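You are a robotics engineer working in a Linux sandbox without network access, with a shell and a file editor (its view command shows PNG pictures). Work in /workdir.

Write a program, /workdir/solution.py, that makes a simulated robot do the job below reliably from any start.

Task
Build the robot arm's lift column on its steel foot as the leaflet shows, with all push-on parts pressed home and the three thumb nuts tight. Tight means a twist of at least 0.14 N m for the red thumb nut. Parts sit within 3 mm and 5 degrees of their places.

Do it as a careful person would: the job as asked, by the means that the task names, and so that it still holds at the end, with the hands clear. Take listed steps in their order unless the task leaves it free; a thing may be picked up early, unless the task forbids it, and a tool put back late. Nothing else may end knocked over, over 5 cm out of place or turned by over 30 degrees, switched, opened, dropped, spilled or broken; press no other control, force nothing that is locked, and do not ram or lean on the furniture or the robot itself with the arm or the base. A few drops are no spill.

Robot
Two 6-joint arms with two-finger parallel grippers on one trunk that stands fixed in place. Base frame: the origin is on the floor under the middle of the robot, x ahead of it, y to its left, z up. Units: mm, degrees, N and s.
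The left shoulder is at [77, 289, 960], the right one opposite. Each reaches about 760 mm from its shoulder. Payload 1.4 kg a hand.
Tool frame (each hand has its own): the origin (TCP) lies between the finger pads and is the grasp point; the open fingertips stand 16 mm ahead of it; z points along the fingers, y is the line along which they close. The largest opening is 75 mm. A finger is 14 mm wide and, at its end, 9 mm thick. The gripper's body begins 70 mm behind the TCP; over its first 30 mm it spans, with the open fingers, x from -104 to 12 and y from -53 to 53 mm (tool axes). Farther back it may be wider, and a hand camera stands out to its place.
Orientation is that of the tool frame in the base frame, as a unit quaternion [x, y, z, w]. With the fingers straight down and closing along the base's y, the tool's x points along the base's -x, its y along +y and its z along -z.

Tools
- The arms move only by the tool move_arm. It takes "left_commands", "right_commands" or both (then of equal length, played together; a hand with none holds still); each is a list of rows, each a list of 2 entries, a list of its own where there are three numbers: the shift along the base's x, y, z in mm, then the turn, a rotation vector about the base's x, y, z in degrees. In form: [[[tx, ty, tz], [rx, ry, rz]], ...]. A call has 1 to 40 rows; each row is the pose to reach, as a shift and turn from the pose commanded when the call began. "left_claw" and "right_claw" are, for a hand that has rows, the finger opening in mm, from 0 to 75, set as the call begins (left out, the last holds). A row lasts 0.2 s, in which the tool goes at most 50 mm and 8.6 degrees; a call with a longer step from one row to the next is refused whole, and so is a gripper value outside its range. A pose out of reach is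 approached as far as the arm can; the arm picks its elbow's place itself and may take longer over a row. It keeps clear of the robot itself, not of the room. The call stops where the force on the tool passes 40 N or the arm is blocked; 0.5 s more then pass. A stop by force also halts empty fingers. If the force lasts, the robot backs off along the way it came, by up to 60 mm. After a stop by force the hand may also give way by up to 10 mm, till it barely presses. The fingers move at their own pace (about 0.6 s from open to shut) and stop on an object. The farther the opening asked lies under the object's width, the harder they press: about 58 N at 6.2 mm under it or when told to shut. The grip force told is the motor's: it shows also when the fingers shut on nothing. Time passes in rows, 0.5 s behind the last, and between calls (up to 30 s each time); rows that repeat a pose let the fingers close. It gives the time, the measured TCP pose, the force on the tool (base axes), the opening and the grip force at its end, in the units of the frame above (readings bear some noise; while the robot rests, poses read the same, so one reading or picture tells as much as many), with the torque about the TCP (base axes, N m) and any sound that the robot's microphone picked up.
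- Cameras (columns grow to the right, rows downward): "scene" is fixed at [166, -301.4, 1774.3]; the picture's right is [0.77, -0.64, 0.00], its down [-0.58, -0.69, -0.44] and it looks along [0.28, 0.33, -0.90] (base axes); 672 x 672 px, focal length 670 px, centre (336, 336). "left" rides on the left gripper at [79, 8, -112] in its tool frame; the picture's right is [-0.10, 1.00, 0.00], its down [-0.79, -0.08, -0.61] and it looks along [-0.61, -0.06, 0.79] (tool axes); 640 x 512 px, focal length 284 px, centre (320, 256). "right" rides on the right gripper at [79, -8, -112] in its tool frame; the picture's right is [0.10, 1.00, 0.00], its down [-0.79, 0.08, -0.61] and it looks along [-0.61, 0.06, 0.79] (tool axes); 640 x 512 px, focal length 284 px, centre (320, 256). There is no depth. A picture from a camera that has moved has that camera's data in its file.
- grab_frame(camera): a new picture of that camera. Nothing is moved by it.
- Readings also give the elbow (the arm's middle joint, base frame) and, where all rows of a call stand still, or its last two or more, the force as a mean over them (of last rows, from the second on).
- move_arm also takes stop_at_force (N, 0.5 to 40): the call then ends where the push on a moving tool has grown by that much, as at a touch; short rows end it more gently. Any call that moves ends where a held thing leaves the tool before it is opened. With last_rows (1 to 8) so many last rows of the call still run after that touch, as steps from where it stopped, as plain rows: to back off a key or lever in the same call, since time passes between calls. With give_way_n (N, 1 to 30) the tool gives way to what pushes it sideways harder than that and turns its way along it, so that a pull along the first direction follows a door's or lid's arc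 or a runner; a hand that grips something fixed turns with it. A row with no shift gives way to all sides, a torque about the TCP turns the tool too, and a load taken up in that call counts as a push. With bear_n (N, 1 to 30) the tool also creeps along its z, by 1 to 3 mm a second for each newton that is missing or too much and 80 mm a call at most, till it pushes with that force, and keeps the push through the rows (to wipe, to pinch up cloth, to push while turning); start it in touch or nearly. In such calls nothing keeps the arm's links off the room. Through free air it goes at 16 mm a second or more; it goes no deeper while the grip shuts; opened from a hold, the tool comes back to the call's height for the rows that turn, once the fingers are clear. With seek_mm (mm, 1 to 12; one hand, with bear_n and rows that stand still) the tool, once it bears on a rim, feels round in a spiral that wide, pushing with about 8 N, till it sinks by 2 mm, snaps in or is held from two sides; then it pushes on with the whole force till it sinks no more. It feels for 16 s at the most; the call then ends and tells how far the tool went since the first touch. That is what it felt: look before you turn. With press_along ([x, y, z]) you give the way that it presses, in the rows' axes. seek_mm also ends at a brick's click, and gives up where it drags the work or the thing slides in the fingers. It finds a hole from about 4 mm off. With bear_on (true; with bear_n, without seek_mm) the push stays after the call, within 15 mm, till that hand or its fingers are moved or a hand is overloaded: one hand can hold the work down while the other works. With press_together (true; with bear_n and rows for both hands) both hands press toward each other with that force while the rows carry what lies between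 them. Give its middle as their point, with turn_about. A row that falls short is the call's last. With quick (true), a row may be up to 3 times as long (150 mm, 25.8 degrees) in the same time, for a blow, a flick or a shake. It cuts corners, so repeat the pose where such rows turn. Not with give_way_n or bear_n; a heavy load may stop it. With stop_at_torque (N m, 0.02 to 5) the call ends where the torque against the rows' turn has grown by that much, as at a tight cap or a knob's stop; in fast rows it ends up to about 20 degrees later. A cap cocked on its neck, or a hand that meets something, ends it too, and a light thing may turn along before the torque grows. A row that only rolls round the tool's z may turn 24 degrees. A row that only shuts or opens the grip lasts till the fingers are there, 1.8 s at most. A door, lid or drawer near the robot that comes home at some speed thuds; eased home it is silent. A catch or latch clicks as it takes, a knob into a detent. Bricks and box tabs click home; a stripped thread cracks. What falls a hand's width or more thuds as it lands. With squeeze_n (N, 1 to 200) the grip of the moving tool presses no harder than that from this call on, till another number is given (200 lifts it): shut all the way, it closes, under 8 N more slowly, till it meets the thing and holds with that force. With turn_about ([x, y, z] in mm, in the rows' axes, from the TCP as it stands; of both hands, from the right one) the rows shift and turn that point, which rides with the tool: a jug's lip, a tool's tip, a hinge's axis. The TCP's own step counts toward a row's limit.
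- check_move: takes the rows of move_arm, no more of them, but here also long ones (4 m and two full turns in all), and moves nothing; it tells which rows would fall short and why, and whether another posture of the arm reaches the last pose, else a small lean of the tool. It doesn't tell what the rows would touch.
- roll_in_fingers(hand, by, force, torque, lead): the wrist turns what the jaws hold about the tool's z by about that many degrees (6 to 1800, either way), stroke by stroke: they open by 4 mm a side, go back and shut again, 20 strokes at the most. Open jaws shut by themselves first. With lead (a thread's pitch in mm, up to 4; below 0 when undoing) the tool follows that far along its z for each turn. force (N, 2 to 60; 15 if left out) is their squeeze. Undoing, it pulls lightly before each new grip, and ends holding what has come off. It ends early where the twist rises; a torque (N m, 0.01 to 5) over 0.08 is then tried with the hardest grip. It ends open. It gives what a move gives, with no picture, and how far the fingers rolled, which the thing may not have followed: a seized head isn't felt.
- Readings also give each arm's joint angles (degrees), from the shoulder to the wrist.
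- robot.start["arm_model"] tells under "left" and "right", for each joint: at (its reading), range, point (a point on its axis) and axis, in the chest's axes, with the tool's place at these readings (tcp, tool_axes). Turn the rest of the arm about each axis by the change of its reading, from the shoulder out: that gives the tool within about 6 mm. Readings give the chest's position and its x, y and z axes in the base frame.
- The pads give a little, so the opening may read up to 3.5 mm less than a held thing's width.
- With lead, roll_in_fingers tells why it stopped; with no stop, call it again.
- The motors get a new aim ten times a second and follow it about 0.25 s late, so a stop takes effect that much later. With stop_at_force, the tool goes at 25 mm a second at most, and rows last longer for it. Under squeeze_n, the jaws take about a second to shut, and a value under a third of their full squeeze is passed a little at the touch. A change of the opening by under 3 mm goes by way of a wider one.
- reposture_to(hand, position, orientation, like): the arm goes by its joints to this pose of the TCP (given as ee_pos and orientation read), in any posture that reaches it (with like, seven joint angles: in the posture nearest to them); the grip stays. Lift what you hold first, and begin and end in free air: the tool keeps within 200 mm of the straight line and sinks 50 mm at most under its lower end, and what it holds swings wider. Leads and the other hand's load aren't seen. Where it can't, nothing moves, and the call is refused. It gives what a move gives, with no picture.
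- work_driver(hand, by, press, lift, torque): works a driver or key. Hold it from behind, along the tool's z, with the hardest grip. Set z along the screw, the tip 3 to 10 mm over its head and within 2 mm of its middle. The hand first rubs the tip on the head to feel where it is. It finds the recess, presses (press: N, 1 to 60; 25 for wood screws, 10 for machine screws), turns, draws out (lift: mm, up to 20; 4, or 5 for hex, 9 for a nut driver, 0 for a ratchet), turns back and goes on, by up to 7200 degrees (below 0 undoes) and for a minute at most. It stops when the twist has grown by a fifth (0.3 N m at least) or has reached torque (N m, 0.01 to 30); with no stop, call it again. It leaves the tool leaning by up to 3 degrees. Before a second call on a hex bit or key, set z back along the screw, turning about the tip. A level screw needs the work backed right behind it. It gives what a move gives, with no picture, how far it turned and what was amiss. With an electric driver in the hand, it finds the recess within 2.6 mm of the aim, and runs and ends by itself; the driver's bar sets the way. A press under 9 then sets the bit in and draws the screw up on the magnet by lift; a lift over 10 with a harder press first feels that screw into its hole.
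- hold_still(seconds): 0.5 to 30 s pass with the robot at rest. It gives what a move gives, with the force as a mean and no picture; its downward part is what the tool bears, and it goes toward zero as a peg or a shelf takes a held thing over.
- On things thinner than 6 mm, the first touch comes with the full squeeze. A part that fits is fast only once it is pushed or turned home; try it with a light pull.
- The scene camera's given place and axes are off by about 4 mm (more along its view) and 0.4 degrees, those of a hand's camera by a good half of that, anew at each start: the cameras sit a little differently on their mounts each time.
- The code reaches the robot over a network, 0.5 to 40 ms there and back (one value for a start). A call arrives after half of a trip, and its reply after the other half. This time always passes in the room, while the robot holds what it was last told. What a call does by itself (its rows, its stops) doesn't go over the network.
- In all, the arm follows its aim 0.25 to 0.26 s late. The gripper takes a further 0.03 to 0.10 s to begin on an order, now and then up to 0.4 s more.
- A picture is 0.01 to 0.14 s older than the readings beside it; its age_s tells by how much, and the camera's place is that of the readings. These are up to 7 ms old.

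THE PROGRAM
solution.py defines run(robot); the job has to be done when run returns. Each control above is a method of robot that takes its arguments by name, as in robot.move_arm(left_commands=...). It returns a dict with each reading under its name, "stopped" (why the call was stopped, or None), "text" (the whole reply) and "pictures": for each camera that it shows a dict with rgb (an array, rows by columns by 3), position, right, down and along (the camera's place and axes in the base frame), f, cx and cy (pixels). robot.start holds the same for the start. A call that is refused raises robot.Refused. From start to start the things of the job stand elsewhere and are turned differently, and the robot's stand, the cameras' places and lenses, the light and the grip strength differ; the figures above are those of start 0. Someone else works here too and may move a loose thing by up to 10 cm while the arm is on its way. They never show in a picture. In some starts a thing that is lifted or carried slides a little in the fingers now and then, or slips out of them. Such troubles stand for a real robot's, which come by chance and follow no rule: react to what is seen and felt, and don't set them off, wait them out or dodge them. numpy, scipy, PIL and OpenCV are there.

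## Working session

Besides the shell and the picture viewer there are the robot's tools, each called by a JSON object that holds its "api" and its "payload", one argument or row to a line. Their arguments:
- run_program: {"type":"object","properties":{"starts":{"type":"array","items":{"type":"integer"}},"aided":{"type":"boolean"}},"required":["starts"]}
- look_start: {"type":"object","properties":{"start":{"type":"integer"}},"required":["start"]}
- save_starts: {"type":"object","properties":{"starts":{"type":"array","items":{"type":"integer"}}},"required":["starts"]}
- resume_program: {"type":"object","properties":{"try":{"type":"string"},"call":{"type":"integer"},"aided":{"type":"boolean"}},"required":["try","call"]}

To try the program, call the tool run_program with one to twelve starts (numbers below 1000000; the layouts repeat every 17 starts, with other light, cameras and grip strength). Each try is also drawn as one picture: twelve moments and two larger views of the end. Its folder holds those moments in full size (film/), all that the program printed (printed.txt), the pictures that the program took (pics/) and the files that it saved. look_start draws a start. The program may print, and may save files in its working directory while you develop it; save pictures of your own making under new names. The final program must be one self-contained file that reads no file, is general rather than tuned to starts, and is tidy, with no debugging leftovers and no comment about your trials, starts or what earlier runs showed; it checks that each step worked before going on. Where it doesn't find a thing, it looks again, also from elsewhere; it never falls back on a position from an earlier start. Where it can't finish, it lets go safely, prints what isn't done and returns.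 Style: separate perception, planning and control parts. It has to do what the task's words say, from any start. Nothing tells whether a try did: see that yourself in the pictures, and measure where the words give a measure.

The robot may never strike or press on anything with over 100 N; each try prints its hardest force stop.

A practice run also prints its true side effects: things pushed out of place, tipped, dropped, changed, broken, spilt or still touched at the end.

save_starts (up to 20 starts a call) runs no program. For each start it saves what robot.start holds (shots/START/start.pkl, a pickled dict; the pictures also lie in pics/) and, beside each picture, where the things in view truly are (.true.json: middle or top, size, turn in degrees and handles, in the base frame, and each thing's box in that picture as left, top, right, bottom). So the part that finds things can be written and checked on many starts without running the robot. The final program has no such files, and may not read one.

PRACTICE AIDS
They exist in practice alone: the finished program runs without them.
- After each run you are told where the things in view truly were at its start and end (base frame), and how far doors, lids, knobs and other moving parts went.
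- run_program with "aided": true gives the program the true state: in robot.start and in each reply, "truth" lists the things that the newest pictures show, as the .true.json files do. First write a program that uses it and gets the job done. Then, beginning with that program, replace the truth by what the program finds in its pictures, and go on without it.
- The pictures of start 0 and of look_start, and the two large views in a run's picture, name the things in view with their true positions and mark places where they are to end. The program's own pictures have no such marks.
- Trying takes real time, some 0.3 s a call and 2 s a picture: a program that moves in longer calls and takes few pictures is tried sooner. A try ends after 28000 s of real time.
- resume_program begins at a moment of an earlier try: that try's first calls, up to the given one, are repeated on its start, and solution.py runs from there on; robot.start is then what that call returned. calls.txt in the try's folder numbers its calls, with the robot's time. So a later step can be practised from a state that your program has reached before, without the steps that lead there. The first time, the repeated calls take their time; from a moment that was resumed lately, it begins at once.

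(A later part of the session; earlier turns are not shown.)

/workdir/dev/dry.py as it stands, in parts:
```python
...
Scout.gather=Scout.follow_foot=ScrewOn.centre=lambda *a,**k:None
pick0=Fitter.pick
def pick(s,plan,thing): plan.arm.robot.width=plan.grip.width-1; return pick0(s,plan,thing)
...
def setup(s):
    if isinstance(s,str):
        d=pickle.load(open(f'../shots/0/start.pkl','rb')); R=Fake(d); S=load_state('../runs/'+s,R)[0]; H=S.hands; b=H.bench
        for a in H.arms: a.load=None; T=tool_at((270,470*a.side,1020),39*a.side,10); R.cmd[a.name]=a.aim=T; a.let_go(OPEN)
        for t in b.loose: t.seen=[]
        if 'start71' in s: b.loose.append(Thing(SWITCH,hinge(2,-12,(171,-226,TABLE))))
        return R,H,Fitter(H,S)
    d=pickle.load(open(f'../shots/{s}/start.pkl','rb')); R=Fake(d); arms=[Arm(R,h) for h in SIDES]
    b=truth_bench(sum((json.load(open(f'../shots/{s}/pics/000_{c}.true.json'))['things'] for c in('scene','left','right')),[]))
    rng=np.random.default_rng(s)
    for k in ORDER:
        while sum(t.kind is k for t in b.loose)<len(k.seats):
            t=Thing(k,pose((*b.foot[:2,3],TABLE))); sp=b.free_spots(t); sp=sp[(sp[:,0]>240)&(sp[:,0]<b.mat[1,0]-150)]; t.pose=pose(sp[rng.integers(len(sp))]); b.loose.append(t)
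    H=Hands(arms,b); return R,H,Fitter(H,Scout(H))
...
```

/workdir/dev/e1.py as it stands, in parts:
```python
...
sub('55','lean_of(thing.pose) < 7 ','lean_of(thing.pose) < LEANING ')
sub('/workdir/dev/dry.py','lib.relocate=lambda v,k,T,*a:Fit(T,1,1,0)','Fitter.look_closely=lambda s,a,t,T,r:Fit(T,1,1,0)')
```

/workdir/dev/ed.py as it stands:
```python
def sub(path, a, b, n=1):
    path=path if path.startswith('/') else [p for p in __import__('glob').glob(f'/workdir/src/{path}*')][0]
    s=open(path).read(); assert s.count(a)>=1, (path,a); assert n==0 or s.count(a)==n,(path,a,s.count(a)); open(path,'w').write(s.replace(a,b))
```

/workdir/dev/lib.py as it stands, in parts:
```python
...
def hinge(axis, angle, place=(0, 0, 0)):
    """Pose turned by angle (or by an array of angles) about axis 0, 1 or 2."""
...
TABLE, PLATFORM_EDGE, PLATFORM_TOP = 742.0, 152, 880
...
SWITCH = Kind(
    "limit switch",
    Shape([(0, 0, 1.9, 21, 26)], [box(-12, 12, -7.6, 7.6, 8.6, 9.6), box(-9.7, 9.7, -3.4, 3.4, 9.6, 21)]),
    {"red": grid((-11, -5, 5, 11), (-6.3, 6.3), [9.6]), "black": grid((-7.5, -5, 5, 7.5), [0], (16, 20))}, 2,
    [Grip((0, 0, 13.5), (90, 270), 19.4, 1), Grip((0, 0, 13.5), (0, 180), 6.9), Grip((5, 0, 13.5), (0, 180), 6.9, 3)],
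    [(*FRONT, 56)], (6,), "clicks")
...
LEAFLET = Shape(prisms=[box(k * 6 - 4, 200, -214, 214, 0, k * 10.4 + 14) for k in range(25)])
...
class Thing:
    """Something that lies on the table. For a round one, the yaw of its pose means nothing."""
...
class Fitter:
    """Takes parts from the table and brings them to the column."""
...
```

```bash
cat /workdir/tmp/d1.txt /workdir/tmp/d2.txt; top -bn1 | head -12 | tail -6
```

```text
S 0: moto Rr32 r60; swit r32 TR "it doesn't find its way in") put_on:2308>run:1966>work_on:2040>pass_gate:2054 r32 TR "it doesn't find its way in") put_on:2308>run:1966>work_on:2040>pass_gate:2054 r32 TR "it doesn't find its way in") put_on:2308>run:1966>work_on:2040>pass_gate:2054 r32 TR "it doesn't find its way in") put_on:2308>run:1966>work_on:2040>pass_gate:2054 r32 TR "it doesn't find its way in") put_on:2308>run:1966>work_on:2040>pass_gate:2054 r32 TR "it doesn't find its way in") put_on:2308>run:1966>work_on:2040>pass_gate:2054 r32 TR "it doesn't find its way in") put_on:2308>run:1966>work_on:2040>pass_gate:2054 r32 TR "it doesn't find its way in") put_on:2308>run:1966>work_on:2040>pass_gate:2054 r32 TR "it doesn't find its way in") put_on:2308>run:1966>work_on:2040>pass_gate:2054 r32 m19 TR "it doesn't find its way in") put_on:2308>run:1966>work_on:2040>pass_gate:2054 ERR it failed time and again: it doesn't find its way in @; coup r56 TR "it doesn't find its way in") put_on:2308>run:1966>work_on:2040>pass_gate:2054 l56 TR "it doesn't find its way in") put_on:2308>run:1966>work_on:2040>pass_gate:2054 l-15 TR "it doesn't find its way in") put_on:2308>run:1966>work_on:2040>pass_gate:2054 r56 TR "it doesn't find its way in") put_on:2308>run:1966>work_on:2040>pass_gate:2054 l56 TR "it doesn't find its way in") put_on:2308>run:1966>work_on:2040>pass_gate:2054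 l-15 m19 TR "it doesn't find its way in") put_on:2308>run:1966>work_on:2040>pass_gate:2054 r56 m19 TR "it doesn't find its way in") put_on:2308>run:1966>work_on:2040>pass_gate:2054 l56 m18 TR "it doesn't find its way in") put_on:2308>run:1966>work_on:2040>pass_gate:2054 l-15 m16 TR "it doesn't find its way in") put_on:2308>run:1966>work_on:2040>pass_gate:2054 r56 m16 TR "it doesn't find its way in") put_on:2308>run:1966>work_on:2040>pass_gate:2054 ERR it failed time and again: it doesn't find its way in @; spin r39 TR "it doesn't find its way in") put_on:2308>run:1966>work_on:2040>pass_gate:2054 r51 TR "it doesn't find its way in") put_on:2308>run:1966>work_on:2040>pass_gate:2054 r39 TR "it doesn't find its way in") put_on:2308>run:1966>work_on:2040>pass_gate:2054 r51 TR "it doesn't find its way in") put_on:2308>run:1966>work_on:2040>pass_gate:2054 r39 TR "it doesn't find its way in") put_on:2308>run:1966>work_on:2040>pass_gate:2054 l60 TR "it doesn't find its way in") put_on:2308>run:1966>work_on:2040>pass_gate:2054 r51 TR "it doesn't find its way in") put_on:2308>run:1966>work_on:2040>pass_gate:2054 r39 TR "it doesn't find its way in") put_on:2308>run:1966>work_on:2040>pass_gate:2054 l60 TR "it doesn't find its way in") put_on:2308>run:1966>work_on:2040>pass_gate:2054 r51 TR "it doesn't find its way in") put_on:2308>run:1966>work_on:2040>pass_gate:2054 ERR it failed time and again: it doesn't find its way in @; stop l45 d60; stop r-26; stop r39 d60; carr l45; bear l51; bear r45; bear r56; serv r39; pini r-10 TR "it doesn't find its way in") put_on:2308>run:1966>work_on:2040>pass_gate:2054 r45 TR "it doesn't find its way in") put_on:2308>run:1966>work_on:2040>pass_gate:2054 l51 TR "it doesn't find its way in") put_on:2308>run:1966>work_on:2040>pass_gate:2054 r8 TR "it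 doesn't find its way in") put_on:2308>run:1966>work_on:2040>pass_gate:2054 r32 TR "it doesn't find its way in") put_on:2308>run:1966>work_on:2040>pass_gate:2054 r-26 v0.00 TR "it doesn't find its way in") put_on:2308>run:1966>work_on:2040>pass_gate:2054 r-10 TR "it doesn't find its way in") put_on:2308>run:1966>work_on:2040>pass_gate:2054 r45 TR "it doesn't find its way in") put_on:2308>run:1966>work_on:2040>pass_gate:2054 l51 TR "it doesn't find its way in") put_on:2308>run:1966>work_on:2040>pass_gate:2054 r8 TR "it doesn't find its way in") put_on:2308>run:1966>work_on:2040>pass_gate:2054 ERR it failed time and again: it doesn't find its way in @; plat l45; bear r24 d3; nut l45 s108; nut r32 s120; nut l39 s132; whee l24 TR "it doesn't find its way in") put_on:2308>run:1966>work_on:2040>pass_gate:2054 l39 TR "it doesn't find its way in") put_on:2308>run:1966>work_on:2040>pass_gate:2054 r51 TR "it doesn't find its way in") put_on:2308>run:1966>work_on:2040>pass_gate:2054 l-26 TR "it doesn't find its way in") put_on:2308>run:1966>work_on:2040>pass_gate:2054 l51 TR "it doesn't find its way in") put_on:2308>run:1966>work_on:2040>pass_gate:2054 l24 TR "it doesn't find its way in") put_on:2308>run:1966>work_on:2040>pass_gate:2054 l39 TR "it doesn't find its way in") put_on:2308>run:1966>work_on:2040>pass_gate:2054 r51 TR "it doesn't find its way in") put_on:2308>run:1966>work_on:2040>pass_gate:2054 l-26 TR "it doesn't find its way in") put_on:2308>run:1966>work_on:2040>pass_gate:2054 l51 TR "it doesn't find its way in") put_on:2308>run:1966>work_on:2040>pass_gate:2054 ERR it failed time and again: it doesn't find its way in @; | calls 5637 t 8349 cpu 212
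S 3: moto l-5 m12 d6 SHAFT; swit Rr-10 r24 TR "it doesn't find its way in") put_on:2308>run:1966>work_on:2040>pass_gate:2054 r24 TR "it doesn't find its way in") put_on:2308>run:1966>work_on:2040>pass_gate:2054 r24 TR "it doesn't find its way in") put_on:2308>run:1966>work_on:2040>pass_gate:2054 r24 TR "it doesn't find its way in") put_on:2308>run:1966>work_on:2040>pass_gate:2054 r24 TR "it doesn't find its way in") put_on:2308>run:1966>work_on:2040>pass_gate:2054 r24 TR "it doesn't find its way in") put_on:2308>run:1966>work_on:2040>pass_gate:2054 r24 m20 TR "it doesn't find its way in") put_on:2308>run:1966>work_on:2040>pass_gate:2054 r24 m17 TR "it doesn't find its way in") put_on:2308>run:1966>work_on:2040>pass_gate:2054 r24 m17 TR "it doesn't find its way in") put_on:2308>run:1966>work_on:2040>pass_gate:2054 ERR it failed time and again: it doesn't find its way in @; coup r0 TR "it doesn't find its way in") put_on:2308>run:1966>work_on:2040>pass_gate:2054 r0 TR "it doesn't find its way in") put_on:2308>run:1966>work_on:2040>pass_gate:2054 r0 TR "it doesn't find its way in") put_on:2308>run:1966>work_on:2040>pass_gate:2054 r0 TR "it doesn't find its way in") put_on:2308>run:1966>work_on:2040>pass_gate:2054 r0 TR "it doesn't find its way in") put_on:2308>run:1966>work_on:2040>pass_gate:2054 r0 TR "it doesn't find its way in") put_on:2308>run:1966>work_on:2040>pass_gate:2054 r0 m20 TR "it doesn't find its way in") put_on:2308>run:1966>work_on:2040>pass_gate:2054 r0 m19 TR "it doesn't find its way in") put_on:2308>run:1966>work_on:2040>pass_gate:2054 l-5 m17 TR "it doesn't find its way in") put_on:2308>run:1966>work_on:2040>pass_gate:2054 r0 m17 TR "it doesn't find its way in") put_on:2308>run:1966>work_on:2040>pass_gate:2054 ERR it failed time and again: it doesn't find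 its way in @; spin r8 TR "it doesn't find its way in") put_on:2308>run:1966>work_on:2040>pass_gate:2054 r24 TR "it doesn't find its way in") put_on:2308>run:1966>work_on:2040>pass_gate:2054 l24 TR "it doesn't find its way in") put_on:2308>run:1966>work_on:2040>pass_gate:2054 r39 TR "it doesn't find its way in") put_on:2308>run:1966>work_on:2040>pass_gate:2054 l39 TR "it doesn't find its way in") put_on:2308>run:1966>work_on:2040>pass_gate:2054 r-5 TR "it doesn't find its way in") put_on:2308>run:1966>work_on:2040>pass_gate:2054 r8 TR "it doesn't find its way in") put_on:2308>run:1966>work_on:2040>pass_gate:2054 r-18 TR "it doesn't find its way in") put_on:2308>run:1966>work_on:2040>pass_gate:2054 l51 TR "it doesn't find its way in") put_on:2308>run:1966>work_on:2040>pass_gate:2054 r51 TR "it doesn't find its way in") put_on:2308>run:1966>work_on:2040>pass_gate:2054 ERR it failed time and again: it doesn't find its way in @; stop l8 d60; stop r-21; stop r16 d60; carr l-18 d45; bear r32; bear r-18; bear r-15; serv r8; pini l-5 TR "it doesn't find its way in") put_on:2308>run:1966>work_on:2040>pass_gate:2054 l-5 TR "it doesn't find its way in") put_on:2308>run:1966>work_on:2040>pass_gate:2054 l8 TR "it doesn't find its way in") put_on:2308>run:1966>work_on:2040>pass_gate:2054 r-15 TR "it doesn't find its way in") put_on:2308>run:1966>work_on:2040>pass_gate:2054 l-18 TR "it doesn't find its way in") put_on:2308>run:1966>work_on:2040>pass_gate:2054 r51 TR "it doesn't find its way in") put_on:2308>run:1966>work_on:2040>pass_gate:2054 l-5 TR "it doesn't find its way in") put_on:2308>run:1966>work_on:2040>pass_gate:2054 l8 TR "it doesn't find its way in") put_on:2308>run:1966>work_on:2040>pass_gate:2054 r-15 TR "it doesn't find its way in") put_on:2308>run:1966>work_on:2040>pass_gate:2054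 l-18 TR "it doesn't find its way in") put_on:2308>run:1966>work_on:2040>pass_gate:2054 ERR it failed time and again: it doesn't find its way in @; plat l8; bear r16 d3; nut l8 s156; nut r0 s156; nut l39 s144; whee r16 TR "it doesn't find its way in") put_on:2308>run:1966>work_on:2040>pass_gate:2054 r32 TR "it doesn't find its way in") put_on:2308>run:1966>work_on:2040>pass_gate:2054 l39 TR "it doesn't find its way in") put_on:2308>run:1966>work_on:2040>pass_gate:2054 r-15 TR "it doesn't find its way in") put_on:2308>run:1966>work_on:2040>pass_gate:2054 r45 TR "it doesn't find its way in") put_on:2308>run:1966>work_on:2040>pass_gate:2054 l51 TR "it doesn't find its way in") put_on:2308>run:1966>work_on:2040>pass_gate:2054 r-30 TR "it doesn't find its way in") put_on:2308>run:1966>work_on:2040>pass_gate:2054 r16 TR "it doesn't find its way in") put_on:2308>run:1966>work_on:2040>pass_gate:2054 r0 TR "it doesn't find its way in") put_on:2308>run:1966>work_on:2040>pass_gate:2054 r32 TR "it doesn't find its way in") put_on:2308>run:1966>work_on:2040>pass_gate:2054 ERR it failed time and again: it doesn't find its way in @; | calls 5857 t 8078 cpu 265
S 7: moto Rl32 r60; swit r32 TR "it doesn't find its way in") put_on:2308>run:1966>work_on:2040>pass_gate:2054 r45 TR "it doesn't find its way in") put_on:2308>run:1966>work_on:2040>pass_gate:2054 l32 TR "it doesn't find its way in") put_on:2308>run:1966>work_on:2040>pass_gate:2054 l45 TR "it doesn't find its way in") put_on:2308>run:1966>work_on:2040>pass_gate:2054 r32 TR "it doesn't find its way in") put_on:2308>run:1966>work_on:2040>pass_gate:2054 l32 TR "it doesn't find its way in") put_on:2308>run:1966>work_on:2040>pass_gate:2054 l24 TR "it doesn't find its way in") put_on:2308>run:1966>work_on:2040>pass_gate:2054 r45 TR "it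 doesn't find its way in") put_on:2308>run:1966>work_on:2040>pass_gate:2054 l32 TR "it doesn't find its way in") put_on:2308>run:1966>work_on:2040>pass_gate:2054 r24 TR "it doesn't find its way in") put_on:2308>run:1966>work_on:2040>pass_gate:2054 ERR it failed time and again: it doesn't find its way in @; coup r-15 TR "it doesn't find its way in") put_on:2308>run:1966>work_on:2040>pass_gate:2054 r56 TR "it doesn't find its way in") put_on:2308>run:1966>work_on:2040>pass_gate:2054 l56 TR "it doesn't find its way in") put_on:2308>run:1966>work_on:2040>pass_gate:2054 r-15 TR "it doesn't find its way in") put_on:2308>run:1966>work_on:2040>pass_gate:2054 r56 TR "it doesn't find its way in") put_on:2308>run:1966>work_on:2040>pass_gate:2054 l56 TR "it doesn't find its way in") put_on:2308>run:1966>work_on:2040>pass_gate:2054 r-15 m19 TR "it doesn't find its way in") put_on:2308>run:1966>work_on:2040>pass_gate:2054 r56 m18 TR "it doesn't find its way in") put_on:2308>run:1966>work_on:2040>pass_gate:2054 l56 m18 TR "it doesn't find its way in") put_on:2308>run:1966>work_on:2040>pass_gate:2054 r-10 m16 TR "it doesn't find its way in") put_on:2308>run:1966>work_on:2040>pass_gate:2054 ERR it failed time and again: it doesn't find its way in @; spin r39 TR "it doesn't find its way in") put_on:2308>run:1966>work_on:2040>pass_gate:2054 r51 TR "it doesn't find its way in") put_on:2308>run:1966>work_on:2040>pass_gate:2054 r39 TR "it doesn't find its way in") put_on:2308>run:1966>work_on:2040>pass_gate:2054 l60 TR "it doesn't find its way in") put_on:2308>run:1966>work_on:2040>pass_gate:2054 r51 TR "it doesn't find its way in") put_on:2308>run:1966>work_on:2040>pass_gate:2054 l45 TR "it doesn't find its way in") put_on:2308>run:1966>work_on:2040>pass_gate:2054 r39 TR "it doesn't find its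 way in") put_on:2308>run:1966>work_on:2040>pass_gate:2054 l60 TR "it doesn't find its way in") put_on:2308>run:1966>work_on:2040>pass_gate:2054 r51 TR "it doesn't find its way in") put_on:2308>run:1966>work_on:2040>pass_gate:2054 l45 TR "it doesn't find its way in") put_on:2308>run:1966>work_on:2040>pass_gate:2054 ERR it failed time and again: it doesn't find its way in @; stop r45 d60; stop r-26; stop l-26; carr Rl0 r45; bear r51; bear r39; bear l39; serv r45; pini r-5 TR "it doesn't find its way in") put_on:2308>run:1966>work_on:2040>pass_gate:2054 r-18 TR "it doesn't find its way in") put_on:2308>run:1966>work_on:2040>pass_gate:2054 r45 TR "it doesn't find its way in") put_on:2308>run:1966>work_on:2040>pass_gate:2054 r16 TR "it doesn't find its way in") put_on:2308>run:1966>work_on:2040>pass_gate:2054 r32 TR "it doesn't find its way in") put_on:2308>run:1966>work_on:2040>pass_gate:2054 r-5 TR "it doesn't find its way in") put_on:2308>run:1966>work_on:2040>pass_gate:2054 r-18 TR "it doesn't find its way in") put_on:2308>run:1966>work_on:2040>pass_gate:2054 r45 TR "it doesn't find its way in") put_on:2308>run:1966>work_on:2040>pass_gate:2054 r16 TR "it doesn't find its way in") put_on:2308>run:1966>work_on:2040>pass_gate:2054 l45 TR "it doesn't find its way in") put_on:2308>run:1966>work_on:2040>pass_gate:2054 ERR it failed time and again: it doesn't find its way in @; plat Rl8 l39; bear r32 d3; nut l51 s108 v0.00; nut r24 s108; nut r51 s108; whee r32 TR "it doesn't find its way in") put_on:2308>run:1966>work_on:2040>pass_gate:2054 r45 TR "it doesn't find its way in") put_on:2308>run:1966>work_on:2040>pass_gate:2054 r32 TR "it doesn't find its way in") put_on:2308>run:1966>work_on:2040>pass_gate:2054 r45 TR "it doesn't find its way in") put_on:2308>run:1966>work_on:2040>pass_gate:2054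 r-30 TR "it doesn't find its way in") put_on:2308>run:1966>work_on:2040>pass_gate:2054 r32 TR "it doesn't find its way in") put_on:2308>run:1966>work_on:2040>pass_gate:2054 r45 TR "it doesn't find its way in") put_on:2308>run:1966>work_on:2040>pass_gate:2054 r-30 TR "it doesn't find its way in") put_on:2308>run:1966>work_on:2040>pass_gate:2054 r32 TR "it doesn't find its way in") put_on:2308>run:1966>work_on:2040>pass_gate:2054 r45 TR "it doesn't find its way in") put_on:2308>run:1966>work_on:2040>pass_gate:2054 ERR it failed time and again: it doesn't find its way in @; | calls 5763 t 8478 cpu 234
S 8: moto Rl24 l56; swit r32 TR "it doesn't find its way in") put_on:2308>run:1966>work_on:2040>pass_gate:2054 r45 TR "it doesn't find its way in") put_on:2308>run:1966>work_on:2040>pass_gate:2054 r32 TR "it doesn't find its way in") put_on:2308>run:1966>work_on:2040>pass_gate:2054 r24 TR "it doesn't find its way in") put_on:2308>run:1966>work_on:2040>pass_gate:2054 r32 TR "it doesn't find its way in") put_on:2308>run:1966>work_on:2040>pass_gate:2054 r45 TR "it doesn't find its way in") put_on:2308>run:1966>work_on:2040>pass_gate:2054 r32 TR "it doesn't find its way in") put_on:2308>run:1966>work_on:2040>pass_gate:2054 r24 TR "it doesn't find its way in") put_on:2308>run:1966>work_on:2040>pass_gate:2054 r32 TR "it doesn't find its way in") put_on:2308>run:1966>work_on:2040>pass_gate:2054 r45 TR "it doesn't find its way in") put_on:2308>run:1966>work_on:2040>pass_gate:2054 ERR it failed time and again: it doesn't find its way in @; coup r56 TR "it doesn't find its way in") put_on:2308>run:1966>work_on:2040>pass_gate:2054 r56 TR "it doesn't find its way in") put_on:2308>run:1966>work_on:2040>pass_gate:2054 r56 m18 TR "it doesn't find its way in") put_on:2308>run:1966>work_on:2040>pass_gate:2054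 r56 m15 TR "it doesn't find its way in") put_on:2308>run:1966>work_on:2040>pass_gate:2054 r56 m12 TR "it doesn't find its way in") put_on:2308>run:1966>work_on:2040>pass_gate:2054 r56 m11 TR "it doesn't find its way in") put_on:2308>run:1966>work_on:2040>pass_gate:2054 r56 m9 TR "it doesn't find its way in") put_on:2308>run:1966>work_on:2040>pass_gate:2054 r56 m8 TR "it doesn't find its way in") put_on:2308>run:1966>work_on:2040>pass_gate:2054 r56 m6 TR "it doesn't find its way in") put_on:2308>run:1966>work_on:2040>pass_gate:2054 r56 m5 TR "it doesn't find its way in") put_on:2308>run:1966>work_on:2040>pass_gate:2054 ERR it failed time and again: it doesn't find its way in @; spin r39 TR "it doesn't find its way in") put_on:2308>run:1966>work_on:2040>pass_gate:2054 l39 TR "it doesn't find its way in") put_on:2308>run:1966>work_on:2040>pass_gate:2054 r51 TR "it doesn't find its way in") put_on:2308>run:1966>work_on:2040>pass_gate:2054 l51 TR "it doesn't find its way in") put_on:2308>run:1966>work_on:2040>pass_gate:2054 r39 TR "it doesn't find its way in") put_on:2308>run:1966>work_on:2040>pass_gate:2054 l39 TR "it doesn't find its way in") put_on:2308>run:1966>work_on:2040>pass_gate:2054 r51 TR "it doesn't find its way in") put_on:2308>run:1966>work_on:2040>pass_gate:2054 l51 TR "it doesn't find its way in") put_on:2308>run:1966>work_on:2040>pass_gate:2054 r39 TR "it doesn't find its way in") put_on:2308>run:1966>work_on:2040>pass_gate:2054 l39 TR "it doesn't find its way in") put_on:2308>run:1966>work_on:2040>pass_gate:2054 ERR it failed time and again: it doesn't find its way in @; stop l24 d60; stop r-21; stop r45 d60; carr r45; bear l45; bear r45; bear r56; serv l39; pini r39 TR "it doesn't find its way in") put_on:2308>run:1966>work_on:2040>pass_gate:2054 r51 TR "it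 doesn't find its way in") put_on:2308>run:1966>work_on:2040>pass_gate:2054 r-18 TR "it doesn't find its way in") put_on:2308>run:1966>work_on:2040>pass_gate:2054 r-30 TR "it doesn't find its way in") put_on:2308>run:1966>work_on:2040>pass_gate:2054 r39 TR "it doesn't find its way in") put_on:2308>run:1966>work_on:2040>pass_gate:2054 r-5 TR "it doesn't find its way in") put_on:2308>run:1966>work_on:2040>pass_gate:2054 r16 TR "it doesn't find its way in") put_on:2308>run:1966>work_on:2040>pass_gate:2054 r51 TR "it doesn't find its way in") put_on:2308>run:1966>work_on:2040>pass_gate:2054 r-18 TR "it doesn't find its way in") put_on:2308>run:1966>work_on:2040>pass_gate:2054 r-30 TR "it doesn't find its way in") put_on:2308>run:1966>work_on:2040>pass_gate:2054 ERR it failed time and again: it doesn't find its way in @; plat l24; bear r32 d3; nut l39 s120 v0.12; nut l32 s108; nut l32 s132; whee l51 TR "it doesn't find its way in") put_on:2308>run:1966>work_on:2040>pass_gate:2054 l39 TR "it doesn't find its way in") put_on:2308>run:1966>work_on:2040>pass_gate:2054 l51 TR "it doesn't find its way in") put_on:2308>run:1966>work_on:2040>pass_gate:2054 l39 TR "it doesn't find its way in") put_on:2308>run:1966>work_on:2040>pass_gate:2054 l51 TR "it doesn't find its way in") put_on:2308>run:1966>work_on:2040>pass_gate:2054 l39 TR "it doesn't find its way in") put_on:2308>run:1966>work_on:2040>pass_gate:2054 l51 TR "it doesn't find its way in") put_on:2308>run:1966>work_on:2040>pass_gate:2054 l39 m19 TR "it doesn't find its way in") put_on:2308>run:1966>work_on:2040>pass_gate:2054 l51 m18 TR "it doesn't find its way in") put_on:2308>run:1966>work_on:2040>pass_gate:2054 l39 m18 TR "it doesn't find its way in") put_on:2308>run:1966>work_on:2040>pass_gate:2054 ERR it failed time and again: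 it doesn't find its way in @; | calls 5664 t 8330 cpu 258
< truncated lines 5-6 >
... way in") put_on:2308>run:1966>work_on:2040>pass_gate:2054 r32 m19 TR "it doesn't find its way in") put_on:2308>run:1966>work_on:2040>pass_gate:2054 r45 m18 TR "it doesn't find its way in") put_on:2308>run:1966>work_on:2040>pass_gate:2054 ERR it failed time and again: it doesn't find its way in @; | calls 5604 t 8221 cpu 209
S 16: moto r-21 m19 d6 SHAFT; swit r32 TR "it doesn't find its way in") put_on:2308>run:1966>work_on:2040>pass_gate:2054 r32 TR "it doesn't find its way in") put_on:2308>run:1966>work_on:2040>pass_gate:2054 r32 TR "it doesn't find its way in") put_on:2308>run:1966>work_on:2040>pass_gate:2054 r24 TR "it doesn't find its way in") put_on:2308>run:1966>work_on:2040>pass_gate:2054 r32 TR "it doesn't find its way in") put_on:2308>run:1966>work_on:2040>pass_gate:2054 r32 TR "it doesn't find its way in") put_on:2308>run:1966>work_on:2040>pass_gate:2054 r24 TR "it doesn't find its way in") put_on:2308>run:1966>work_on:2040>pass_gate:2054 r32 m20 TR "it doesn't find its way in") put_on:2308>run:1966>work_on:2040>pass_gate:2054 r32 m18 TR "it doesn't find its way in") put_on:2308>run:1966>work_on:2040>pass_gate:2054 r24 m18 TR "it doesn't find its way in") put_on:2308>run:1966>work_on:2040>pass_gate:2054 ERR it failed time and again: it doesn't find its way in @; coup r-15 TR "it doesn't find its way in") put_on:2308>run:1966>work_on:2040>pass_gate:2054 r-15 TR "it doesn't find its way in") put_on:2308>run:1966>work_on:2040>pass_gate:2054 l56 TR "it doesn't find its way in") put_on:2308>run:1966>work_on:2040>pass_gate:2054 r56 TR "it doesn't find its way in") put_on:2308>run:1966>work_on:2040>pass_gate:2054 r-15 m19 TR "it doesn't find its way in") put_on:2308>run:1966>work_on:2040>pass_gate:2054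 l56 m18 TR "it doesn't find its way in") put_on:2308>run:1966>work_on:2040>pass_gate:2054 r56 m18 TR "it doesn't find its way in") put_on:2308>run:1966>work_on:2040>pass_gate:2054 r-15 m16 TR "it doesn't find its way in") put_on:2308>run:1966>work_on:2040>pass_gate:2054 r-10 m16 TR "it doesn't find its way in") put_on:2308>run:1966>work_on:2040>pass_gate:2054 l56 m15 TR "it doesn't find its way in") put_on:2308>run:1966>work_on:2040>pass_gate:2054 ERR it failed time and again: it doesn't find its way in @; spin r24 TR "it doesn't find its way in") put_on:2308>run:1966>work_on:2040>pass_gate:2054 r39 TR "it doesn't find its way in") put_on:2308>run:1966>work_on:2040>pass_gate:2054 l45 TR "it doesn't find its way in") put_on:2308>run:1966>work_on:2040>pass_gate:2054 r51 TR "it doesn't find its way in") put_on:2308>run:1966>work_on:2040>pass_gate:2054 r-18 TR "it doesn't find its way in") put_on:2308>run:1966>work_on:2040>pass_gate:2054 l60 TR "it doesn't find its way in") put_on:2308>run:1966>work_on:2040>pass_gate:2054 r24 TR "it doesn't find its way in") put_on:2308>run:1966>work_on:2040>pass_gate:2054 r-30 TR "it doesn't find its way in") put_on:2308>run:1966>work_on:2040>pass_gate:2054 r39 TR "it doesn't find its way in") put_on:2308>run:1966>work_on:2040>pass_gate:2054 l45 TR "it doesn't find its way in") put_on:2308>run:1966>work_on:2040>pass_gate:2054 ERR it failed time and again: it doesn't find its way in @; stop r-21; stop r-21; stop r16 d60; carr r16 d45; bear r-21; bear r39; bear r24; serv r39; pini r0 TR "it doesn't find its way in") put_on:2308>run:1966>work_on:2040>pass_gate:2054 r-15 TR "it doesn't find its way in") put_on:2308>run:1966>work_on:2040>pass_gate:2054 r32 TR "it doesn't find its way in") put_on:2308>run:1966>work_on:2040>pass_gate:2054 r45 TR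 "it doesn't find its way in") put_on:2308>run:1966>work_on:2040>pass_gate:2054 r0 TR "it doesn't find its way in") put_on:2308>run:1966>work_on:2040>pass_gate:2054 r16 TR "it doesn't find its way in") put_on:2308>run:1966>work_on:2040>pass_gate:2054 r-15 TR "it doesn't find its way in") put_on:2308>run:1966>work_on:2040>pass_gate:2054 r32 TR "it doesn't find its way in") put_on:2308>run:1966>work_on:2040>pass_gate:2054 r45 TR "it doesn't find its way in") put_on:2308>run:1966>work_on:2040>pass_gate:2054 r0 TR "it doesn't find its way in") put_on:2308>run:1966>work_on:2040>pass_gate:2054 ERR it failed time and again: it doesn't find its way in @; plat l24; bear r24 d3; nut r24 s132; nut r16 s156; nut r16 s108; whee l16 TR "it doesn't find its way in") put_on:2308>run:1966>work_on:2040>pass_gate:2054 l32 TR "it doesn't find its way in") put_on:2308>run:1966>work_on:2040>pass_gate:2054 r32 TR "it doesn't find its way in") put_on:2308>run:1966>work_on:2040>pass_gate:2054 l45 TR "it doesn't find its way in") put_on:2308>run:1966>work_on:2040>pass_gate:2054 l-15 TR "it doesn't find its way in") put_on:2308>run:1966>work_on:2040>pass_gate:2054 r45 TR "it doesn't find its way in") put_on:2308>run:1966>work_on:2040>pass_gate:2054 l-30 TR "it doesn't find its way in") put_on:2308>run:1966>work_on:2040>pass_gate:2054 l16 TR "it doesn't find its way in") put_on:2308>run:1966>work_on:2040>pass_gate:2054 l32 TR "it doesn't find its way in") put_on:2308>run:1966>work_on:2040>pass_gate:2054 r32 TR "it doesn't find its way in") put_on:2308>run:1966>work_on:2040>pass_gate:2054 ERR it failed time and again: it doesn't find its way in @; | calls 5943 t 8435 cpu 246
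S 10: moto l51 m16; swit r32 TR "it doesn't find its way in") put_on:2308>run:1966>work_on:2040>pass_gate:2054 r24 TR "it doesn't find its way in") put_on:2308>run:1966>work_on:2040>pass_gate:2054 r32 TR "it doesn't find its way in") put_on:2308>run:1966>work_on:2040>pass_gate:2054 r24 TR "it doesn't find its way in") put_on:2308>run:1966>work_on:2040>pass_gate:2054 r32 TR "it doesn't find its way in") put_on:2308>run:1966>work_on:2040>pass_gate:2054 r24 TR "it doesn't find its way in") put_on:2308>run:1966>work_on:2040>pass_gate:2054 r32 m19 TR "it doesn't find its way in") put_on:2308>run:1966>work_on:2040>pass_gate:2054 r-15 m18 TR "it doesn't find its way in") put_on:2308>run:1966>work_on:2040>pass_gate:2054 r24 m18 TR "it doesn't find its way in") put_on:2308>run:1966>work_on:2040>pass_gate:2054 r32 m16 TR "it doesn't find its way in") put_on:2308>run:1966>work_on:2040>pass_gate:2054 ERR it failed time and again: it doesn't find its way in @; coup r-15 TR "it doesn't find its way in") put_on:2308>run:1966>work_on:2040>pass_gate:2054 r-15 TR "it doesn't find its way in") put_on:2308>run:1966>work_on:2040>pass_gate:2054 l-15 TR "it doesn't find its way in") put_on:2308>run:1966>work_on:2040>pass_gate:2054 r-15 TR "it doesn't find its way in") put_on:2308>run:1966>work_on:2040>pass_gate:2054 l-15 TR "it doesn't find its way in") put_on:2308>run:1966>work_on:2040>pass_gate:2054 r-15 m20 TR "it doesn't find its way in") put_on:2308>run:1966>work_on:2040>pass_gate:2054 l-15 m20 TR "it doesn't find its way in") put_on:2308>run:1966>work_on:2040>pass_gate:2054 r-5 m18 TR "it doesn't find its way in") put_on:2308>run:1966>work_on:2040>pass_gate:2054 r-15 m17 TR "it doesn't find its way in") put_on:2308>run:1966>work_on:2040>pass_gate:2054 l-15 m17 TR "it doesn't find its way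 in") put_on:2308>run:1966>work_on:2040>pass_gate:2054 ERR it failed time and again: it doesn't find its way in @; spin r16 TR "it doesn't find its way in") put_on:2308>run:1966>work_on:2040>pass_gate:2054 r32 TR "it doesn't find its way in") put_on:2308>run:1966>work_on:2040>pass_gate:2054 l32 TR "it doesn't find its way in") put_on:2308>run:1966>work_on:2040>pass_gate:2054 r45 TR "it doesn't find its way in") put_on:2308>run:1966>work_on:2040>pass_gate:2054 l45 TR "it doesn't find its way in") put_on:2308>run:1966>work_on:2040>pass_gate:2054 r-10 TR "it doesn't find its way in") put_on:2308>run:1966>work_on:2040>pass_gate:2054 r60 TR "it doesn't find its way in") put_on:2308>run:1966>work_on:2040>pass_gate:2054 r16 TR "it doesn't find its way in") put_on:2308>run:1966>work_on:2040>pass_gate:2054 r-26 TR "it doesn't find its way in") put_on:2308>run:1966>work_on:2040>pass_gate:2054 l60 TR "it doesn't find its way in") put_on:2308>run:1966>work_on:2040>pass_gate:2054 ERR it failed time and again: it doesn't find its way in @; stop l-21; stop r16 d60; stop l-21; carr l16 d45; bear r24; bear r45; bear l32; serv Rl0 l32; pini l0 TR "it doesn't find its way in") put_on:2308>run:1966>work_on:2040>pass_gate:2054 r39 TR "it doesn't find its way in") put_on:2308>run:1966>work_on:2040>pass_gate:2054 l39 TR "it doesn't find its way in") put_on:2308>run:1966>work_on:2040>pass_gate:2054 r0 TR "it doesn't find its way in") put_on:2308>run:1966>work_on:2040>pass_gate:2054 l0 TR "it doesn't find its way in") put_on:2308>run:1966>work_on:2040>pass_gate:2054 r51 TR "it doesn't find its way in") put_on:2308>run:1966>work_on:2040>pass_gate:2054 r39 TR "it doesn't find its way in") put_on:2308>run:1966>work_on:2040>pass_gate:2054 r-15 TR "it doesn't find its way in") put_on:2308>run:1966>work_on:2040>pass_gate:2054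 l-15 TR "it doesn't find its way in") put_on:2308>run:1966>work_on:2040>pass_gate:2054 l16 TR "it doesn't find its way in") put_on:2308>run:1966>work_on:2040>pass_gate:2054 ERR it failed time and again: it doesn't find its way in @; plat l32; bear r16 d3; nut l24 s120; nut r8 s144; nut r24 s120; whee r16 TR "it doesn't find its way in") put_on:2308>run:1966>work_on:2040>pass_gate:2054 r32 TR "it doesn't find its way in") put_on:2308>run:1966>work_on:2040>pass_gate:2054 r-15 TR "it doesn't find its way in") put_on:2308>run:1966>work_on:2040>pass_gate:2054 l45 TR "it doesn't find its way in") put_on:2308>run:1966>work_on:2040>pass_gate:2054 r45 TR "it doesn't find its way in") put_on:2308>run:1966>work_on:2040>pass_gate:2054 r-30 TR "it doesn't find its way in") put_on:2308>run:1966>work_on:2040>pass_gate:2054 r16 TR "it doesn't find its way in") put_on:2308>run:1966>work_on:2040>pass_gate:2054 r32 TR "it doesn't find its way in") put_on:2308>run:1966>work_on:2040>pass_gate:2054 r-15 TR "it doesn't find its way in") put_on:2308>run:1966>work_on:2040>pass_gate:2054 l45 TR "it doesn't find its way in") put_on:2308>run:1966>work_on:2040>pass_gate:2054 ERR it failed time and again: it doesn't find its way in @; | calls 5964 t 8346 cpu 317
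S 030_start81/state0.pkl:   PID USER      PR  NI    VIRT    RES    SHR S  %CPU  %MEM     TIME+ COMMAND
12248 agent     20   0  565504 170732  55748 R  98.1   4.2  18:48.23 python3.13
19201 root      20   0       0      0      0 I   4.9   0.0   0:34.18 kdamond.0
    1 root      10 -10   68524  13836   9876 S   0.0   0.3   2:02.27 process_a+
    2 root      20   0       0      0      0 S   0.0   0.0   0:00.00 kthreadd
    3 root      20   0       0      0      0 S   0.0   0.0   0:00.00 pool_work+
```

```bash
kill -- -$(cat /tmp/bash_jobs.1000/7945d6b5575e/pid); cd /workdir/dev; python - <<'E'
from ed import sub
sub('/workdir/dev/dry.py',"pick0=Fitter.pick","PushOn.press=lambda s:setattr(s.arm,'sounds','snap')\npick0=Fitter.pick")
sub('/workdir/dev/dry.py',"        if 'start71' in s: b.loose.append(Thing(SWITCH,hinge(2,-12,(171,-226,TABLE))))\n","        b.fixtures[0]=(LEAFLET,b.fixtures[0][1])\n")
E
(timeout 400 python dry.py 0-19 030_start74/state0.pkl 14 > ../tmp/d1.txt & timeout 400 python dry.py 0-19 030_start81/state0.pkl 030_start71/state0.pkl > ../tmp/d2.txt; wait; cat ../tmp/d1.txt ../tmp/d2.txt | cut -c1-600)
```

```text
S 030_start74/state0.pkl: S 030_start81/state0.pkl: Traceback (most recent call last):
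  File "/workdir/dev/dry.py", line 56, in <module>
    if i>=lo: F.fit_part(kind,seat)
              ~~~~~~~~~~^^^^^^^^^^^
  File "/workdir/dev/lib.py", line 2324, in fit_part
    self.pick(plan, thing)
    ~~~~~~~~~^^^^^^^^^^^^^
  File "/workdir/dev/dry.py", line 33, in pick
    def pick(s,plan,thing): plan.arm.robot.width=plan.grip.width-1; return pick0(s,plan,thing)
                                                                           ~~~~~^^^^^^^^^^^^^^
  File "/workdir/dev/lib.py", line 2247, in pick
    self.hands.travel(arm, raised(planned, LIFT), pick_opening(plan.grip))
    ~~~~~~~~~~~~~~~~~^^^^^^^^^^^^^^^^^^^^^^^^^^^^^^^^^^^^^^^^^^^^^^^^^^^^^
  File "/workdir/dev/lib.py", line 1735, in travel
    legs = self.route(arm, T, opening or arm.opening)
  File "/workdir/dev/lib.py", line 1726, in route
    if arm in self.ways_in and arm_room(terrain, arm.side, out[-1], widest, arm.cargo)[0] < 0:
              ^^^^^^^^^^^^
AttributeError: 'Hands' object has no attribute 'ways_in'
Traceback (most recent call last):
  File "/workdir/dev/dry.py", line 56, in <module>
    if i>=lo: F.fit_part(kind,seat)
              ~~~~~~~~~~^^^^^^^^^^^
  File "/workdir/dev/lib.py", line 2324, in fit_part
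    self.pick(plan, thing)
    ~~~~~~~~~^^^^^^^^^^^^^
  File "/workdir/dev/dry.py", line 33, in pick
    def pick(s,plan,thing): plan.arm.robot.width=plan.grip.width-1; return pick0(s,plan,thing)
                                                                           ~~~~~^^^^^^^^^^^^^^
  File "/workdir/dev/lib.py", line 2247, in pick
    self.hands.travel(arm, raised(planned, LIFT), pick_opening(plan.grip))
    ~~~~~~~~~~~~~~~~~^^^^^^^^^^^^^^^^^^^^^^^^^^^^^^^^^^^^^^^^^^^^^^^^^^^^^
  File "/workdir/dev/lib.py", line 1735, in travel
    legs = self.route(arm, T, opening or arm.opening)
  File "/workdir/dev/lib.py", line 1726, in route
    if arm in self.ways_in and arm_room(terrain, arm.side, out[-1], widest, arm.cargo)[0] < 0:
              ^^^^^^^^^^^^
AttributeError: 'Hands' object has no attribute 'ways_in'
```

```bash
cd /workdir; ls; ls src dev | head -150; wc -l src/*; cat dev/build.py; cat dev/exp11.py; cat dev/cfg.json
```

```text
dev
pics
runs
shots
solution.py
src
start0
tmp
dev:
__pycache__
armfit.py
base0.py
build.py
cal2.py
calib.py
cfg.json
devkit.py
dims.py
dims2.py
dry.py
dry_more.py
e1.py
e2.py
ed.py
eng.py
exp1.py
exp10.py
exp11.py
exp12.py
exp13.py
exp2.py
exp3.py
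exp4.py
exp5.py
exp6.py
exp7.py
exp8.py
exp9.py
fing.py
fing2.py
footfit.py
footposes.pkl
gripm.py
init_foot.py
kin0.py
kin1.py
kv.py
lg.py
lib.py
load12.py
load6.py
mon.sh
mont.py
ov.py
parts0.py
parts1.py
show_leaf.py
t.py
t0.py
t1.py
t10.py
t11.py
t12.py
t13.py
t14.py
t15.py
t16.py
t17.py
t18.py
t19.py
t2.py
t20.py
t21.py
t22.py
t23.py
t24.py
t25.py
t26.py
t27.py
t3.py
t30.py
t31.py
t32.py
t33.py
t34.py
t35.py
t36.py
t37.py
t38.py
t39.py
t4.py
t40.py
t41.py
t42.py
t43.py
t5.py
t50.py
t51.py
t52.py
t53.py
t54.py
t55.py
t56.py
t6.py
t7.py
t8.py
t9.py

src:
00_head.py
10_geometry.py
20_robot.py
30_kit.py
40_view.py
43_find.py
48_bench.py
49_sight.py
50_terrain.py
55_grasps.py
58_vantage.py
70_arm.py
75_hands.py
80_survey.py
85_insertion.py
88_fitter.py
90_job.py
    17 src/00_head.py
   205 src/10_geometry.py
   135 src/20_robot.py
   160 src/30_kit.py
   199 src/40_view.py
   281 src/43_find.py
    43 src/48_bench.py
    72 src/49_sight.py
   136 src/50_terrain.py
   168 src/55_grasps.py
    55 src/58_vantage.py
   207 src/70_arm.py
    65 src/75_hands.py
   155 src/80_survey.py
   288 src/85_insertion.py
   119 src/88_fitter.py
    21 src/90_job.py
  2326 total
import glob,sys
def source(pattern='/workdir/src/[0-9]*.py'):
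    return '\n\n'.join(open(f).read().rstrip('\n')+'\n' for f in sorted(glob.glob(pattern)))
if __name__=='__main__':
    open('/workdir/dev/lib.py','w').write(source())
    if len(sys.argv)>1:
        extra='' if sys.argv[1]=='final' else ''.join('\n\n'+open(f'/workdir/dev/{n}.py').read() for n in sys.argv[1:])
        open('/workdir/solution.py','w').write(source()+extra)
def run(robot):
    sys.stdout=open('log.txt','w',buffering=1); robot=Spy(robot)
    import os,glob
    no=os.getcwd().split('start')[-1]; cfg=json.load(open('/workdir/dev/cfg.json')); cfg=cfg.get(no,cfg); i=-1
    try:
        if cfg.get('state'):
            S,robot.n=load_state(cfg['state'],robot)[:2]; H=S.hands
            for a in H.arms: a.reply=robot.start if 'left_ee_pos' in robot.start else a.reply; a.sounds=''
        else:
            H=Hands([Arm(robot,h) for h in SIDES],Bench()); S=Scout(H); S.survey()
            if robot.all: report(truth_bench(robot.all),H.bench.loose,H.bench.stand)
            else: print(len(H.bench.loose),'found')
        F=Fitter(H,S); STEPS=[(k,s) for k in ORDER for s in k.seats]
        for i in cfg['list'] if 'list' in cfg else range(*cfg['steps']):
            kind,seat=STEPS[i]; save_state(f'state{i}.pkl',(S,robot.n)); print('==',i,kind.name,seat,'call',robot.n,'t',robot.clock,'cpu',round(time.process_time()))
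            F.fit_part(kind,seat)
            for v in S.views: v.fade()
            if robot.clock>cfg.get('until',9999): break
        for a in H.arms: H.park(a)
        save_state(f'state{i+1}.pkl',(S,robot.n)); print('== 99 end call',robot.n,'t',robot.clock)
    except Exception as e:
        print('ERR',repr(e)[:200],where(e),'t',robot.clock)
        for v in S.views: v.fade()
        save_state('error.pkl',(S,robot.n))
{"steps":[0,19]}
```

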